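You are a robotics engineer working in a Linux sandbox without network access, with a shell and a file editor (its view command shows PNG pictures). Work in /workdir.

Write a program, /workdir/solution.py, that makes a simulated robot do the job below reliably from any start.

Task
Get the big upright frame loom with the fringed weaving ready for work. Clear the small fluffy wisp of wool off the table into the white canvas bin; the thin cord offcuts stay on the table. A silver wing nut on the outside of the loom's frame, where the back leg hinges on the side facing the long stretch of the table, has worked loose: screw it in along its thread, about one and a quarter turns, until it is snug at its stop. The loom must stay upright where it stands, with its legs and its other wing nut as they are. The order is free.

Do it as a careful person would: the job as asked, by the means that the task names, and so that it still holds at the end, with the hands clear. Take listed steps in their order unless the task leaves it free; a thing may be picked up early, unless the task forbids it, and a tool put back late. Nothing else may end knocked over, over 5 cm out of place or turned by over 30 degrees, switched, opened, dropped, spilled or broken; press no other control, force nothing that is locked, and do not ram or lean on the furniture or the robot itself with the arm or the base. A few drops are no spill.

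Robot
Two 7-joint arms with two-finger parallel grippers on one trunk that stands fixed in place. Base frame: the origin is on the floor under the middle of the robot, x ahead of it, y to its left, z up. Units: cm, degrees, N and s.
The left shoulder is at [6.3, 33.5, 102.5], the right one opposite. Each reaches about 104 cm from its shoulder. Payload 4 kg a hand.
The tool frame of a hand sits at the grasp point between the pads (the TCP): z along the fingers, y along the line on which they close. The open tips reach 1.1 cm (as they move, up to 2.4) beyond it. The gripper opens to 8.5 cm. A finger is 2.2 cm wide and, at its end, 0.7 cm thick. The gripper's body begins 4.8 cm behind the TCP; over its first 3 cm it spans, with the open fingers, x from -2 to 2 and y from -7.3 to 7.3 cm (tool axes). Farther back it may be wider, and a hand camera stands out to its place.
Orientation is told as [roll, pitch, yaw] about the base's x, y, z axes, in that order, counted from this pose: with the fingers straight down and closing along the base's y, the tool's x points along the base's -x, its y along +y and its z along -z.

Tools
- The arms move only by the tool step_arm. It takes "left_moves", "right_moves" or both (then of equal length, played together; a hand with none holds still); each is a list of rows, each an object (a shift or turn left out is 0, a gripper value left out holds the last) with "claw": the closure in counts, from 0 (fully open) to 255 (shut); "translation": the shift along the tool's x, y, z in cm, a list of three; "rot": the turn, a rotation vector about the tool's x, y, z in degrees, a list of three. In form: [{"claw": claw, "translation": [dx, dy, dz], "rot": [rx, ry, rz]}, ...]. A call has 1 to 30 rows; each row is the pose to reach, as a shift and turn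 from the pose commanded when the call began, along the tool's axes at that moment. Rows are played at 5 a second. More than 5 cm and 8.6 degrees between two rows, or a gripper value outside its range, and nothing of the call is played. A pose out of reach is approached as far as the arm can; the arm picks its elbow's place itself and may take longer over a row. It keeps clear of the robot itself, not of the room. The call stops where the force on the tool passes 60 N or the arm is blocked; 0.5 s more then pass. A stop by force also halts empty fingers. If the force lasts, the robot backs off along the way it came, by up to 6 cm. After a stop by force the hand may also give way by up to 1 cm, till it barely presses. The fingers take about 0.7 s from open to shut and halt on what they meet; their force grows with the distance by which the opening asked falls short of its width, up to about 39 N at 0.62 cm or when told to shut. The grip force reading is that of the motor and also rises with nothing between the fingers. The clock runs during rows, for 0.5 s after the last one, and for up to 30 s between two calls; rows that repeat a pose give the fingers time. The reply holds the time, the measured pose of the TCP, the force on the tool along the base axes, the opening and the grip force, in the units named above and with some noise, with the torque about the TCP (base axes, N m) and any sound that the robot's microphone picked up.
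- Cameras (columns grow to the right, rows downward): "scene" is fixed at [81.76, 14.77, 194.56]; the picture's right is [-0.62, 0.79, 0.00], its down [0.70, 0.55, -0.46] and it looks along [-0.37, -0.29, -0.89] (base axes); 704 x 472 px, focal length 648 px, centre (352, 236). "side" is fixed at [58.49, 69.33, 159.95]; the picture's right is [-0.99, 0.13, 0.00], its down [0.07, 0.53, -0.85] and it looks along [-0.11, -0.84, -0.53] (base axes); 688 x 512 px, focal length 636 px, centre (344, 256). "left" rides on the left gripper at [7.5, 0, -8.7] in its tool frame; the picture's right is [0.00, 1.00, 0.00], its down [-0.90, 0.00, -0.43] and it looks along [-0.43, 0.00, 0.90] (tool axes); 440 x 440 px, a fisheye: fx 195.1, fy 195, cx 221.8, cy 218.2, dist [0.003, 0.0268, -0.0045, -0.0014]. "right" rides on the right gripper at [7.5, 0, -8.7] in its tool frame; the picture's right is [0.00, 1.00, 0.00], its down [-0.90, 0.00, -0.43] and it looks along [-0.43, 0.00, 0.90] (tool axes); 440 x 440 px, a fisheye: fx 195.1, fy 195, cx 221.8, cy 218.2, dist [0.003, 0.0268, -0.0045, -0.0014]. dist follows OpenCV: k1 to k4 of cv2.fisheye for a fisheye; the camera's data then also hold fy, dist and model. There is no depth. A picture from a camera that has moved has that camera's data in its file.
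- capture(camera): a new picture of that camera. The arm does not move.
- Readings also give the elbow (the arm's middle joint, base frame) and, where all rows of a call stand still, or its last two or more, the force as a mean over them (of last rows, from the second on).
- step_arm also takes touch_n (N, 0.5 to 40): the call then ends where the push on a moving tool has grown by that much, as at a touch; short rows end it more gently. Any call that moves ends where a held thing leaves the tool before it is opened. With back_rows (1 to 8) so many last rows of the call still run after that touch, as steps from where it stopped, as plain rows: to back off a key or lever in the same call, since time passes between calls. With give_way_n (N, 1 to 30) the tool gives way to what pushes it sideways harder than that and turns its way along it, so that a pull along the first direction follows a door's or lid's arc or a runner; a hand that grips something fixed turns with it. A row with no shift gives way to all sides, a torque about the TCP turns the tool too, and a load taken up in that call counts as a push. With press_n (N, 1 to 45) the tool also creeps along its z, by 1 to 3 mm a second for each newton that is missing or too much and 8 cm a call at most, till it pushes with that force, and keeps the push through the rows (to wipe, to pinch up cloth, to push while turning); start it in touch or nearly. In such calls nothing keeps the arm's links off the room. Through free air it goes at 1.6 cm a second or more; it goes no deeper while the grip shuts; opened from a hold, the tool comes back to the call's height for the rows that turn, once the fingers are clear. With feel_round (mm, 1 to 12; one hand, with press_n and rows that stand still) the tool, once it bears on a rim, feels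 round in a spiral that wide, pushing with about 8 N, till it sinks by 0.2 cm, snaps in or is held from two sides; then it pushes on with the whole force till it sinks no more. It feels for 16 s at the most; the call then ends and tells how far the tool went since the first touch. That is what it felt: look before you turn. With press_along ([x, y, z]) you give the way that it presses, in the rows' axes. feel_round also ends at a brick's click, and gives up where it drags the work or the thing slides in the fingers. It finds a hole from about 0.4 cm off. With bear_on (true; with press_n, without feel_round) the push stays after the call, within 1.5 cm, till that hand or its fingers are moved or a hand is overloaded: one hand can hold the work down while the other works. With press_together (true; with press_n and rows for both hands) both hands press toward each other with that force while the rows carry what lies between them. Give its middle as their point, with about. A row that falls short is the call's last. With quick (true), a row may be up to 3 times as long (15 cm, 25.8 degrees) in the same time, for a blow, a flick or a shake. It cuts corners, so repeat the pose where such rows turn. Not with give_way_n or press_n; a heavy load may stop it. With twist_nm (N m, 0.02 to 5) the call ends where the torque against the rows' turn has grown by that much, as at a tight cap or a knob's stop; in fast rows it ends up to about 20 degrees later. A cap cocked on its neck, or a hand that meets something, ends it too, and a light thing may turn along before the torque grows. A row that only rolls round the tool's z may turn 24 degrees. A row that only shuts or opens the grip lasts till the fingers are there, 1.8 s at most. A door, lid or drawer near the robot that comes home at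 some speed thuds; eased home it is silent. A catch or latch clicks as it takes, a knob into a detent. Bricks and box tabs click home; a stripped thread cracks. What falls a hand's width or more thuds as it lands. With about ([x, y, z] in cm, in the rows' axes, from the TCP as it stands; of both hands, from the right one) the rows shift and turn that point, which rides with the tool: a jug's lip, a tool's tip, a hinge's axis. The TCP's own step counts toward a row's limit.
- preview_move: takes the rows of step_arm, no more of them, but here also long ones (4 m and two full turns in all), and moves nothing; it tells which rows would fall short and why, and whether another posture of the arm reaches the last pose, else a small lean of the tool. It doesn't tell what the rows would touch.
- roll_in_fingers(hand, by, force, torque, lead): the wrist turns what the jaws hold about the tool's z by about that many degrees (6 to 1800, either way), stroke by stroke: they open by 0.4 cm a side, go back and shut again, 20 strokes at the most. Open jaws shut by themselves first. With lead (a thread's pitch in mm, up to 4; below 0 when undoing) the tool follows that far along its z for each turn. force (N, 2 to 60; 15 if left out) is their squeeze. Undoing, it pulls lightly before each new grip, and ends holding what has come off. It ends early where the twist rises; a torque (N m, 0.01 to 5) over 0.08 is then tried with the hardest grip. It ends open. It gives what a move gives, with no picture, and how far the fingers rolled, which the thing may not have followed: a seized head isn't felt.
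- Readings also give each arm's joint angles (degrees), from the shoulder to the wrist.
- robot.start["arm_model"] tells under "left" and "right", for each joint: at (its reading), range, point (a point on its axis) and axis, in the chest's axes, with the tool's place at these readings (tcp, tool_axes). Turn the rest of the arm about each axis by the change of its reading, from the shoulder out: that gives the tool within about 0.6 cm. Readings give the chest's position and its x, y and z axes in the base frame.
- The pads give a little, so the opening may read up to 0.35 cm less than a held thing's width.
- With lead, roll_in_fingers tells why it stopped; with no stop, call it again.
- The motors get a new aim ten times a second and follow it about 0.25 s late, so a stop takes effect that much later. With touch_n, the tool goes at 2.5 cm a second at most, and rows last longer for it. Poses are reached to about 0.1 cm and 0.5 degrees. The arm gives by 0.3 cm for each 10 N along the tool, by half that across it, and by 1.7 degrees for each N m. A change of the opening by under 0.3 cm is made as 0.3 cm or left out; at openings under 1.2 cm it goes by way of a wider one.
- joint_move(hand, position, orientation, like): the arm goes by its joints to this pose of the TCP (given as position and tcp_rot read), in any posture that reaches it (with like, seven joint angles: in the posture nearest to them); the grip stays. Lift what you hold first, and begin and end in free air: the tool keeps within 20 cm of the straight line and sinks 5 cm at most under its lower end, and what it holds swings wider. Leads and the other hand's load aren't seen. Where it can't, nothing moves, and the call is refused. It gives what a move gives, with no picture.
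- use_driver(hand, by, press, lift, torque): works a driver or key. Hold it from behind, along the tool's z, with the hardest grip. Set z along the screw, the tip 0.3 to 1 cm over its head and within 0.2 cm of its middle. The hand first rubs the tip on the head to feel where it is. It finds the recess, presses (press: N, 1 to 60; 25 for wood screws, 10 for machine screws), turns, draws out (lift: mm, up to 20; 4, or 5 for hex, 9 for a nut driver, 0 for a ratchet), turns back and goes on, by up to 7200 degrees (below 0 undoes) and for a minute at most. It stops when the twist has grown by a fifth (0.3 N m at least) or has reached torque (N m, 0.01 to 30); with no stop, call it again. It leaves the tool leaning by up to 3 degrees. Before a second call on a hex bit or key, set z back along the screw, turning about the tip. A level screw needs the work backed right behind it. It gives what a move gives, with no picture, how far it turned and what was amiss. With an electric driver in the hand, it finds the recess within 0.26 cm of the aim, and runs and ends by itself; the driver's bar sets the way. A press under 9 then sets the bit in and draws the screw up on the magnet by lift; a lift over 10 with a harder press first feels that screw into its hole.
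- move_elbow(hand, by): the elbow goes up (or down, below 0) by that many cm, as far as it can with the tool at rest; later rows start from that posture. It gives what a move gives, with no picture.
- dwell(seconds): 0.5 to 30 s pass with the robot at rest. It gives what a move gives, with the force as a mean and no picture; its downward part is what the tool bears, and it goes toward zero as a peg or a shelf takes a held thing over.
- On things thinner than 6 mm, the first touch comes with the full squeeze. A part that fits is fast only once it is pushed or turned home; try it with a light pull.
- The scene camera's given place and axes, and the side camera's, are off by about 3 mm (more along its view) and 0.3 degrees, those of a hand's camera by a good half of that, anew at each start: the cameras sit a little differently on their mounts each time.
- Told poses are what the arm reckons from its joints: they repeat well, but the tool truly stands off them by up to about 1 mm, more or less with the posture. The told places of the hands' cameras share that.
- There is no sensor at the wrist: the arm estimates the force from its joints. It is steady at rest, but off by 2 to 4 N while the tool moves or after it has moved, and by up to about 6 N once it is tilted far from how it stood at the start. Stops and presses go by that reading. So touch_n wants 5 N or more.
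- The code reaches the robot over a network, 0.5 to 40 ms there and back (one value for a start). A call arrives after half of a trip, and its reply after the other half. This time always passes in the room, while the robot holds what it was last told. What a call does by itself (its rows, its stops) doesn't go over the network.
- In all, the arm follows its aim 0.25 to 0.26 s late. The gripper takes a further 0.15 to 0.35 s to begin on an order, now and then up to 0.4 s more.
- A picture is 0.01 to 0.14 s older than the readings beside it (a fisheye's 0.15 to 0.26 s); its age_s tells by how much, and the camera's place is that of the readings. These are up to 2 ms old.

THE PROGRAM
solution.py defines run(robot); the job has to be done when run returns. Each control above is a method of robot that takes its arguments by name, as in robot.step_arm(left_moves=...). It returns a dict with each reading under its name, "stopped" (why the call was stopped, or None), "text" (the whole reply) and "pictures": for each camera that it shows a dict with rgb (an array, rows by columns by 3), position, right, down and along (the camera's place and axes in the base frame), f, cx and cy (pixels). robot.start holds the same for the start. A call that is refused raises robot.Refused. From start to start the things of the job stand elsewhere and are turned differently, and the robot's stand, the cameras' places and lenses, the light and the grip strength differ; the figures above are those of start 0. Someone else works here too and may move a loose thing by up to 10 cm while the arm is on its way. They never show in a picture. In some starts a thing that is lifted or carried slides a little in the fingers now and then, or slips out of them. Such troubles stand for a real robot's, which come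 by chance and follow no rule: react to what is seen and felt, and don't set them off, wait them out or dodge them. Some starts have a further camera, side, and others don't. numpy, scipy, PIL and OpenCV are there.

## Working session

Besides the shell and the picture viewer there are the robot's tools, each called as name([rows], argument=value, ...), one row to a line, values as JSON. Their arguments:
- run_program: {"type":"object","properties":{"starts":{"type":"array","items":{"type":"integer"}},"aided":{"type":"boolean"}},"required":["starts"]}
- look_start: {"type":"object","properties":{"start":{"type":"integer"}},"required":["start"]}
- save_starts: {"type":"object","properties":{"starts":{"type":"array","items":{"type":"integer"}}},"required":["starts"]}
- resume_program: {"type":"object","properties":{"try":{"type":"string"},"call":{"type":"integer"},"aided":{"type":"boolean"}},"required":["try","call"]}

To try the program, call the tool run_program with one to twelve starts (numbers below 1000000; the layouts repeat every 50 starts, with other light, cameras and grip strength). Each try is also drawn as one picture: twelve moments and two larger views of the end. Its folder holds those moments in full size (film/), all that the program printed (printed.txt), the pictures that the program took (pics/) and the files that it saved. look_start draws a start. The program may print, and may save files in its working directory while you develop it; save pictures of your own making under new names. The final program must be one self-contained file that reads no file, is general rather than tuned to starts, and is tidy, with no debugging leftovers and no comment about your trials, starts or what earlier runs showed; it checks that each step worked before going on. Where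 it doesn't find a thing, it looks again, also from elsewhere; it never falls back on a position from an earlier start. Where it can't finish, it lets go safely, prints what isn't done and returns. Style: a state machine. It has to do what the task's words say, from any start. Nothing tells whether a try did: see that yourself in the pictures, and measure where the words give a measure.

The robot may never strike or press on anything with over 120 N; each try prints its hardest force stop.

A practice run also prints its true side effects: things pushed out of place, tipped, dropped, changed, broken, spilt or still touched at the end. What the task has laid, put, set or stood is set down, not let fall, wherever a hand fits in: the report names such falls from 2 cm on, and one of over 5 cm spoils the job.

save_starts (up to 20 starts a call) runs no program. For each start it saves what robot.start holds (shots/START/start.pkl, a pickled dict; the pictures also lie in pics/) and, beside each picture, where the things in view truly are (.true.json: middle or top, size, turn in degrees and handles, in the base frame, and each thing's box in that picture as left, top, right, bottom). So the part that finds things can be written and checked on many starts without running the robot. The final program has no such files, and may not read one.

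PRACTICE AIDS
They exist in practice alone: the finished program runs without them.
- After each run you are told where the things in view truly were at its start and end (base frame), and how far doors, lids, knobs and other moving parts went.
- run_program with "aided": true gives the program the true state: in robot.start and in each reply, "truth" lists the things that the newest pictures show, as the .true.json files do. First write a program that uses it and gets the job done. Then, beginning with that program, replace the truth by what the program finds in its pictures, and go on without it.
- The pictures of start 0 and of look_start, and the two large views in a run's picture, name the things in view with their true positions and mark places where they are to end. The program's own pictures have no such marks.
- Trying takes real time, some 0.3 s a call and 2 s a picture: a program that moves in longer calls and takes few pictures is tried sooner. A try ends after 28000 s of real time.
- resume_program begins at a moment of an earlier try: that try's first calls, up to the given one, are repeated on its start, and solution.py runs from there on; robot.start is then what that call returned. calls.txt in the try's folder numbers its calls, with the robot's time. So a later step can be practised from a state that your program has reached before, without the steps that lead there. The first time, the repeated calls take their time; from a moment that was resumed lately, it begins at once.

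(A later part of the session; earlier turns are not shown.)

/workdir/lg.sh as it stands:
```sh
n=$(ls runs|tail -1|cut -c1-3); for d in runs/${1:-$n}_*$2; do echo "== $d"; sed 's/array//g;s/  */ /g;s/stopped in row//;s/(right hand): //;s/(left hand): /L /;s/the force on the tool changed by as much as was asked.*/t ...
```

run_program(starts=[70,75,79,83,85,89], aided=true)

```text
start 70: the program ran to its end; ended at 275 s after 187 calls; force stops 0; side effects: none; picture: runs/048_start70/film.png
truly, at the start (base frame, cm): wisp of wool middle [75.1, -8.6, 76.1], turned -87.0 degrees; left wing nut middle [61.4, -13.8, 112.8], turned to 450.0 degrees (shut 0.0, open 450.0); frame loom middle [56.8, -37.5, 102.8], turned -90.0 degrees; chunky yarn ball middle [57.2, 10.2, 91.8], turned -90.0 degrees; cotton fringe cord middle [42.2, -23.1, 80.8]; cotton fringe cord middle [42.3, -24.0, 81.0]; cotton fringe cord middle [42.0, -21.3, 80.3]; cotton fringe cord middle [42.1, -26.1, 80.9]; cotton fringe cord middle [41.8, -19.3, 79.8]
truly, at the end (base frame, cm): wisp of wool middle [56.2, 17.9, 90.2], turned 98.0 degrees; left wing nut middle [61.3, -13.8, 112.8], turned to -0.0 degrees (shut 0.0, open 450.0); chunky yarn ball middle [57.2, 10.2, 91.8], turned -90.0 degrees; left loom leg middle [69.0, -14.8, 95.0], turned to 48.1 degrees (shut 0.0, open 80.0); coil of white roving middle [56.6, 14.8, 82.5], turned -90.0 degrees; canvas storage bin middle [57.1, 17.8, 86.5], turned -90.0 degrees; bundle of black silk middle [84.7, 22.9, 96.4], turned -110.0 degrees; cotton warp spool middle [47.6, -2.3, 82.5], turned -90.0 degrees; bundle of olive silk middle [93.4, 17.0, 97.6], turned -70.0 degrees; cord offcut middle [64.1, -0.2, 75.4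]; bamboo cane middle [48.0, 3.3, 75.6], turned -90.0 degrees; cord offcut middle [66.8, -1.5, 75.3]; cord offcut middle [71.8, 5.2, 75.1]; cord offcut middle [62.1, -5.5, 75.4]; cord offcut middle [69.1, -3.6, 75.5]; cord offcut middle [58.8, -6.7, 75.4]
truly, parts that move: left wing nut turns from 0 (shut) to 450 (open) degrees: 450 at the start, -0.1 to 450 on the way, -0 at the end; left loom leg turns from 0 (shut) to 80 (open) degrees: 48 at the start, 48 to 48.1 on the way, 48.1 at the end; right loom leg turns from 0 (shut) to 80 (open) degrees: 48 at the start, 47.9 to 48.1 on the way, 48.1 at the end; right wing nut turns from 0 (shut) to 450 (open) degrees: 120 at the start, 120 to 120 on the way, 120 at the end

start 75: the program ran to its end; ended at 270 s after 190 calls; force stops 0; side effects: none; picture: runs/048_start75/film.png
truly, at the start (base frame, cm): wisp of wool middle [81.1, -24.0, 76.1], turned -142.0 degrees; left wing nut middle [56.4, -18.8, 112.8], turned to 450.0 degrees (shut 0.0, open 450.0); chunky yarn ball middle [52.2, 5.2, 91.8], turned -90.0 degrees; frame loom middle [51.8, -42.5, 102.8], turned -90.0 degrees; left loom leg middle [64.0, -19.9, 95.0], turned to 48.0 degrees (shut 0.0, open 80.0); canvas storage bin middle [52.1, 12.8, 86.5], turned -90.0 degrees; cotton warp spool middle [42.6, -7.3, 82.5], turned -90.0 degrees; coil of white roving middle [51.6, 9.8, 82.5], turned -90.0 degrees; cotton fringe cord middle [37.2, -28.1, 80.8]; cotton fringe cord middle [37.0, -26.3, 80.3]; cotton fringe cord middle [37.3, -29.0, 81.0]; cotton fringe cord middle [36.8, -24.3, 79.8]
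truly, at the end (base frame, cm): wisp of wool middle [50.7, 12.7, 90.2], turned -104.0 degrees; left wing nut middle [56.2, -18.7, 112.7], turned to -0.0 degrees (shut 0.0, open 450.0); chunky yarn ball middle [52.2, 5.2, 91.8], turned -90.0 degrees; left loom leg middle [63.9, -19.7, 95.0], turned to 48.2 degrees (shut 0.0, open 80.0); coil of white roving middle [51.6, 9.8, 82.5], turned -90.0 degrees; canvas storage bin middle [52.1, 12.8, 86.5], turned -90.0 degrees; bundle of black silk middle [79.7, 17.9, 96.4], turned -110.0 degrees; cotton warp spool middle [42.6, -7.3, 82.5], turned -90.0 degrees; bundle of olive silk middle [88.4, 12.0, 97.6], turned -70.0 degrees; cord offcut middle [59.1, -5.2, 75.4]; bamboo cane middle [43.0, -1.7, 75.6], turned -90.0 degrees; cord offcut middle [61.8, -6.5, 75.3]; cord offcut middle [66.8, 0.2, 75.1]; cord offcut middle [57.1, -10.5, 75.4]; cord offcut middle [53.8, -11.7, 75.4]; cord offcut middle [64.1, -8.6, 75.5]
truly, parts that move: left wing nut turns from 0 (shut) to 450 (open) degrees: 450 at the start, -0.2 to 450 on the way, -0 at the end; left loom leg turns from 0 (shut) to 80 (open) degrees: 48 at the start, 47.9 to 48.2 on the way, 48.2 at the end; right loom leg turns from 0 (shut) to 80 (open) degrees: 48 at the start, 48 to 48.2 on the way, 48.2 at the end; right wing nut turns from 0 (shut) to 450 (open) degrees: 120 at the start, 120 to 120 on the way, 120 at the end

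start 79: the program ran to its end; ended at 272 s after 191 calls; force stops 0; side effects: none; picture: runs/048_start79/film.png
truly, at the start (base frame, cm): wisp of wool middle [70.8, -5.8, 76.1], turned 174.0 degrees; left wing nut middle [56.4, -18.8, 112.8], turned to 450.0 degrees (shut 0.0, open 450.0); chunky yarn ball middle [52.2, 5.2, 91.8], turned -90.0 degrees; frame loom middle [51.8, -42.5, 102.8], turned -90.0 degrees; left loom leg middle [64.0, -19.9, 95.0], turned to 48.0 degrees (shut 0.0, open 80.0); cotton warp spool middle [42.6, -7.3, 82.5], turned -90.0 degrees; canvas storage bin middle [52.1, 12.8, 86.5], turned -90.0 degrees; coil of white roving middle [51.6, 9.8, 82.5], turned -90.0 degrees
truly, at the end (base frame, cm): wisp of wool middle [51.4, 12.7, 90.2], turned -105.0 degrees; left wing nut middle [56.4, -18.8, 112.7], turned to -0.0 degrees (shut 0.0, open 450.0); chunky yarn ball middle [52.2, 5.3, 91.8], turned -90.0 degrees; left loom leg middle [64.1, -19.9, 95.0], turned to 48.1 degrees (shut 0.0, open 80.0); coil of white roving middle [51.6, 9.8, 82.5], turned -90.0 degrees; canvas storage bin middle [52.1, 12.8, 86.5], turned -90.0 degrees; bundle of black silk middle [79.7, 17.9, 96.4], turned -110.0 degrees; cotton warp spool middle [42.6, -7.3, 82.5], turned -90.0 degrees; bundle of olive silk middle [88.4, 12.0, 97.6], turned -70.0 degrees; cord offcut middle [59.1, -5.2, 75.4]; bamboo cane middle [43.0, -1.7, 75.6], turned -90.0 degrees; cord offcut middle [61.8, -6.5, 75.3]; cord offcut middle [66.8, 0.2, 75.1]; cord offcut middle [57.1, -10.5, 75.4]; cord offcut middle [53.8, -11.7, 75.4]; cord offcut middle [64.1, -8.6, 75.5]
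truly, parts that move: left wing nut turns from 0 (shut) to 450 (open) degrees: 450 at the start, -0.2 to 450 on the way, -0 at the end; left loom leg turns from 0 (shut) to 80 (open) degrees: 48 at the start, 47.9 to 48.1 on the way, 48.1 at the end; right loom leg turns from 0 (shut) to 80 (open) degrees: 48 at the start, 47.8 to 48.1 on the way, 48.1 at the end; right wing nut turns from 0 (shut) to 450 (open) degrees: 120 at the start, 120 to 120 on the way, 120 at the end

start 83: the program ran to its end; ended at 264 s after 188 calls; force stops 0; side effects: none; picture: runs/048_start83/film.png
truly, at the start (base frame, cm): wisp of wool middle [82.9, -29.6, 76.1], turned 7.0 degrees; left wing nut middle [61.4, -18.8, 112.8], turned to 450.0 degrees (shut 0.0, open 450.0); chunky yarn ball middle [57.2, 5.2, 91.8], turned -90.0 degrees; frame loom middle [56.8, -42.5, 102.8], turned -90.0 degrees; cotton fringe cord middle [43.8, -48.0, 84.7]
truly, at the end (base frame, cm): wisp of wool middle [56.8, 14.8, 90.2], turned 67.0 degrees; left wing nut middle [61.1, -18.7, 112.7], turned to -0.0 degrees (shut 0.0, open 450.0); chunky yarn ball middle [57.2, 5.2, 91.8], turned -90.0 degrees; left loom leg middle [68.9, -19.7, 95.0], turned to 48.4 degrees (shut 0.0, open 80.0); coil of white roving middle [56.6, 9.8, 82.5], turned -90.0 degrees; canvas storage bin middle [57.1, 12.8, 86.5], turned -90.0 degrees; bundle of black silk middle [84.7, 17.9, 96.4], turned -110.0 degrees; cotton warp spool middle [47.6, -7.3, 82.5], turned -90.0 degrees; bundle of olive silk middle [93.4, 12.0, 97.6], turned -70.0 degrees; cord offcut middle [64.1, -5.2, 75.4]; bamboo cane middle [48.0, -1.7, 75.6], turned -90.0 degrees; cord offcut middle [66.8, -6.5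, 75.3]; cord offcut middle [62.1, -10.5, 75.4]; cord offcut middle [71.8, 0.2, 75.1]; cord offcut middle [58.8, -11.7, 75.4]; cord offcut middle [69.1, -8.6, 75.5]
truly, parts that move: left wing nut turns from 0 (shut) to 450 (open) degrees: 450 at the start, -0.2 to 450 on the way, -0 at the end; right loom leg turns from 0 (shut) to 80 (open) degrees: 48 at the start, 48 to 48.5 on the way, 48.4 at the end; right wing nut turns from 0 (shut) to 450 (open) degrees: 120 at the start, 120 to 120 on the way, 120 at the end; left loom leg turns from 0 (shut) to 80 (open) degrees: 48 at the start, 47.8 to 48.4 on the way, 48.4 at the end

start 85: the program ran to its end; ended at 273 s after 192 calls; force stops 0; side effects: none; picture: runs/048_start85/film.png
truly, at the start (base frame, cm): wisp of wool middle [72.5, -7.3, 76.1], turned 133.0 degrees; left wing nut middle [56.4, -13.8, 112.8], turned to 450.0 degrees (shut 0.0, open 450.0); frame loom middle [51.8, -37.5, 102.8], turned -90.0 degrees; chunky yarn ball middle [52.2, 10.2, 91.8], turned -90.0 degrees; left loom leg middle [64.0, -14.9, 95.0], turned to 48.0 degrees (shut 0.0, open 80.0); cotton fringe cord middle [37.2, -23.1, 80.8]; cotton fringe cord middle [37.3, -24.0, 81.0]; cotton fringe cord middle [37.0, -21.3, 80.3]; cotton fringe cord middle [36.8, -19.3, 79.8]; cotton fringe cord middle [37.1, -26.1, 80.9]; canvas storage bin middle [52.1, 17.8, 86.5], turned -90.0 degrees; coil of white roving middle [51.6, 14.8, 82.5], turned -90.0 degrees; cotton warp spool middle [42.6, -2.3, 82.5], turned -90.0 degrees
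truly, at the end (base frame, cm): wisp of wool middle [50.9, 18.2, 90.2], turned -81.0 degrees; left wing nut middle [56.4, -13.8, 112.7], turned to -0.0 degrees (shut 0.0, open 450.0); chunky yarn ball middle [52.2, 10.2, 91.8], turned -90.0 degrees; left loom leg middle [64.2, -14.9, 94.9], turned to 48.7 degrees (shut 0.0, open 80.0); coil of white roving middle [51.6, 14.8, 82.5], turned -90.0 degrees; canvas storage bin middle [52.1, 17.8, 86.5], turned -90.0 degrees; bundle of black silk middle [79.7, 22.9, 96.4], turned -110.0 degrees; cotton warp spool middle [42.6, -2.3, 82.5], turned -90.0 degrees; bundle of olive silk middle [88.4, 17.0, 97.6], turned -70.0 degrees; cord offcut middle [59.1, -0.2, 75.4]; bamboo cane middle [43.0, 3.3, 75.6], turned -90.0 degrees; cord offcut middle [61.8, -1.5, 75.3]; cord offcut middle [66.8, 5.2, 75.1]; cord offcut middle [57.1, -5.5, 75.4]; cord offcut middle [53.8, -6.7, 75.4]; cord offcut middle [64.1, -3.6, 75.5]
truly, parts that move: left wing nut turns from 0 (shut) to 450 (open) degrees: 450 at the start, -0.1 to 450 on the way, -0 at the end; left loom leg turns from 0 (shut) to 80 (open) degrees: 48 at the start, 47.5 to 48.7 on the way, 48.7 at the end; right loom leg turns from 0 (shut) to 80 (open) degrees: 48 at the start, 48 to 48.7 on the way, 48.7 at the end; right wing nut turns from 0 (shut) to 450 (open) degrees: 120 at the start, 120 to 120 on the way, 120 at the end

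start 89: the program ran to its end; ended at 260 s after 186 calls; force stops 0; side effects: none; picture: runs/048_start89/film.png
truly, at the start (base frame, cm): wisp of wool middle [77.7, -1.4, 76.1], turned -55.0 degrees; left wing nut middle [61.4, -13.8, 112.8], turned to 450.0 degrees (shut 0.0, open 450.0); frame loom middle [56.8, -37.5, 102.8], turned -90.0 degrees; chunky yarn ball middle [57.2, 10.2, 91.8], turned -90.0 degrees; left loom leg middle [69.0, -14.9, 95.0], turned to 48.0 degrees (shut 0.0, open 80.0); cotton warp spool middle [47.6, -2.3, 82.5], turned -90.0 degrees; cotton fringe cord middle [42.2, -23.1, 80.8]
truly, at the end (base frame, cm): wisp of wool middle [56.7, 17.9, 90.2], turned 76.0 degrees; left wing nut middle [61.1, -13.8, 112.7], turned to -0.0 degrees (shut 0.0, open 450.0); chunky yarn ball middle [57.2, 10.2, 91.8], turned -90.0 degrees; left loom leg middle [68.8, -14.9, 95.0], turned to 48.3 degrees (shut 0.0, open 80.0); coil of white roving middle [56.6, 14.8, 82.5], turned -90.0 degrees; canvas storage bin middle [57.1, 17.8, 86.5], turned -90.0 degrees; bundle of black silk middle [84.7, 22.9, 96.4], turned -110.0 degrees; cotton warp spool middle [47.6, -2.3, 82.5], turned -90.0 degrees; bundle of olive silk middle [93.4, 17.0, 97.6], turned -70.0 degrees; cord offcut middle [64.1, -0.2, 75.4]; bamboo cane middle [48.0, 3.3, 75.6], turned -90.0 degrees; cord offcut middle [66.8, -1.5, 75.3]; cord offcut middle [62.1, -5.5, 75.4]; cord offcut middle [71.8, 5.2, 75.1]; cord offcut middle [58.8, -6.7, 75.4]; cord offcut middle [69.1, -3.6, 75.5]
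truly, parts that move: left wing nut turns from 0 (shut) to 450 (open) degrees: 450 at the start, -0.1 to 450 on the way, -0 at the end; left loom leg turns from 0 (shut) to 80 (open) degrees: 48 at the start, 47.7 to 48.3 on the way, 48.3 at the end; right loom leg turns from 0 (shut) to 80 (open) degrees: 48 at the start, 48 to 48.3 on the way, 48.3 at the end; right wing nut turns from 0 (shut) to 450 (open) degrees: 120 at the start, 120 to 120 on the way, 120 at the end
```

```bash
cd /workdir; grep -h aim_at_bar runs/048_*/log.txt | cut -c1-80; grep -h -E "TROUBLE|REFUSED|Traceback|sound" runs/048_*/log.txt | cut -c1-150; bash lg.sh 048 start85 | cut -c1-150
```

```text
aim_at_bar #13 t19 cpu0 err [-0.37, 0.01, 0.0]
aim_at_bar #13 t19 cpu0 err [-0.29, -0.03, 0.0]
aim_at_bar #13 t20 cpu0 err [0.06, -0.02, 0.0]
aim_at_bar #12 t23 cpu0 err [0.27, -0.05, 0.0]
aim_at_bar #13 t20 cpu0 err [-0.15, 0.11, 0.0]
aim_at_bar #13 t20 cpu0 err [-0.0, -0.07, 0.0]
== runs/048_start85
find_bar #10 t18 cpu2 err [-0.15, 0.06, 0.0]
aim_at_bar #13 t20 err [-0.15, 0.11, 0.0]
find_nut #51 t58 cpu3 [56.32, -14.21, 112.88] wg -146 turned 0 true 450.0 [56.3, -14.3, 112.8]
grip_nut #56 t64 w0.83 so 2.75 at [ 56.3 -11.5 112.9]
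 ~ 60 left loom leg [47.5] F [ 3.4 4.6 -10.7] [-1.5 -1.8 1.6] T [-10.5 1. -5.7]
 ~ 61 left loom leg [48.3] F [ 4.3 5. -8.1] [-2.9 -0.6 -1. ] T [-13.6 1.3 -5.1]
turn_nut #62 t73 wg -41 turned 105 true 332.4 [56.4, -14.3, 112.7]
check_nut #65 t76 [56.24, -14.21, 112.94] wg -18 turned 128 true 332.4 [56.4, -14.3, 112.7]
grip_nut #70 t84 w0.90 so 2.75 at [ 56.3 -11.5 112.8]
 ~ 73 left loom leg [47.8] F [ 0.8 7.5 -12.4] [-5.5 -0.2 1. ] T [-9.8 4.5 1.9]
 ~ 75 left loom leg [48.1] F [ 1.8 6.2 -7.9] [-0.1 2.8 0.9] T [-13.8 2.8 -1.5]
turn_nut #76 t93 wg -104 turned 222 true 220.0 [56.3, -14.2, 112.7]
check_nut #79 t95 [56.3, -14.21, 112.88] wg -98 turned 228 true 220.0 [56.3, -14.2, 112.7]
grip_nut #84 t104 w0.90 so 2.75 at [ 56.3 -11.5 112.8]
 ~ 86 left loom leg [47.8] F [ 0.9 5.8 -12.6] [-2.1 -1. 1.5] T [-9.8 1.1 -2.9]
 ~ 89 left loom leg [48.3] F [ 3.2 5.2 -7.4] [-0.2 1. -0.4] T [-12.6 0.8 -3.4]
turn_nut #90 t112 wg -191 turned 315 true 126.9 [56.3, -14.2, 112.7]
check_nut #93 t114 [56.34, -14.21, 112.91] wg -192 turned 314 true 126.9 [56.3, -14.2, 112.7]
grip_nut #98 t120 w0.93 so 2.75 at [ 56.4 -11.5 112.9]
 ~ 100 left loom leg [48.6] F [ 1.7 5.9 -9.4] [-1.4 1.8 0.5] T [-15.8 2.6 -3. ]
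turn_nut #115 t139 wg -54 turned 452 true -0.1 [56.4, -14.3, 112.7]
check_nut #118 t142 [56.41, -14.22, 112.79] wg -66 turned 440 true -0.1 [56.4, -14.3, 112.7]
 ~ 128 right loom leg [48.7] F 0 0 T 0
find_wisp #146 t195 cpu5 [72.7 -7.5] 134 m0.93 lit11 true [72.5, -7.3, 76.1] 133.0 0
choose_reach #146 t195 cpu3 w5.5 grip_wisp room [2.8 3.1 3.3 3.5 4.1 4.5]
reach_in #153 t211 
grip_wisp #158 t217 at [70.8 -3.9 89. ] w1.92 true [72.0, -4.5, 87.2] 140.0 10
carry_wisp #165 t231 cpu3 at [ 50.9 17.2 107. ] w1.92 true [50.9, 18.4, 105.2] -82.0 6
 ! 167 step_arm  13 touch
 ! 169 step_arm  4 touch
set_down #172 t246 at [ 51. 17.2 107. ] w5.38 true [50.9, 18.2, 90.2] -81.0 0
find_wisp #190 t270 cpu5 true [50.9, 18.2, 90.2] -81.0 0
return_ball #190 t270 
```

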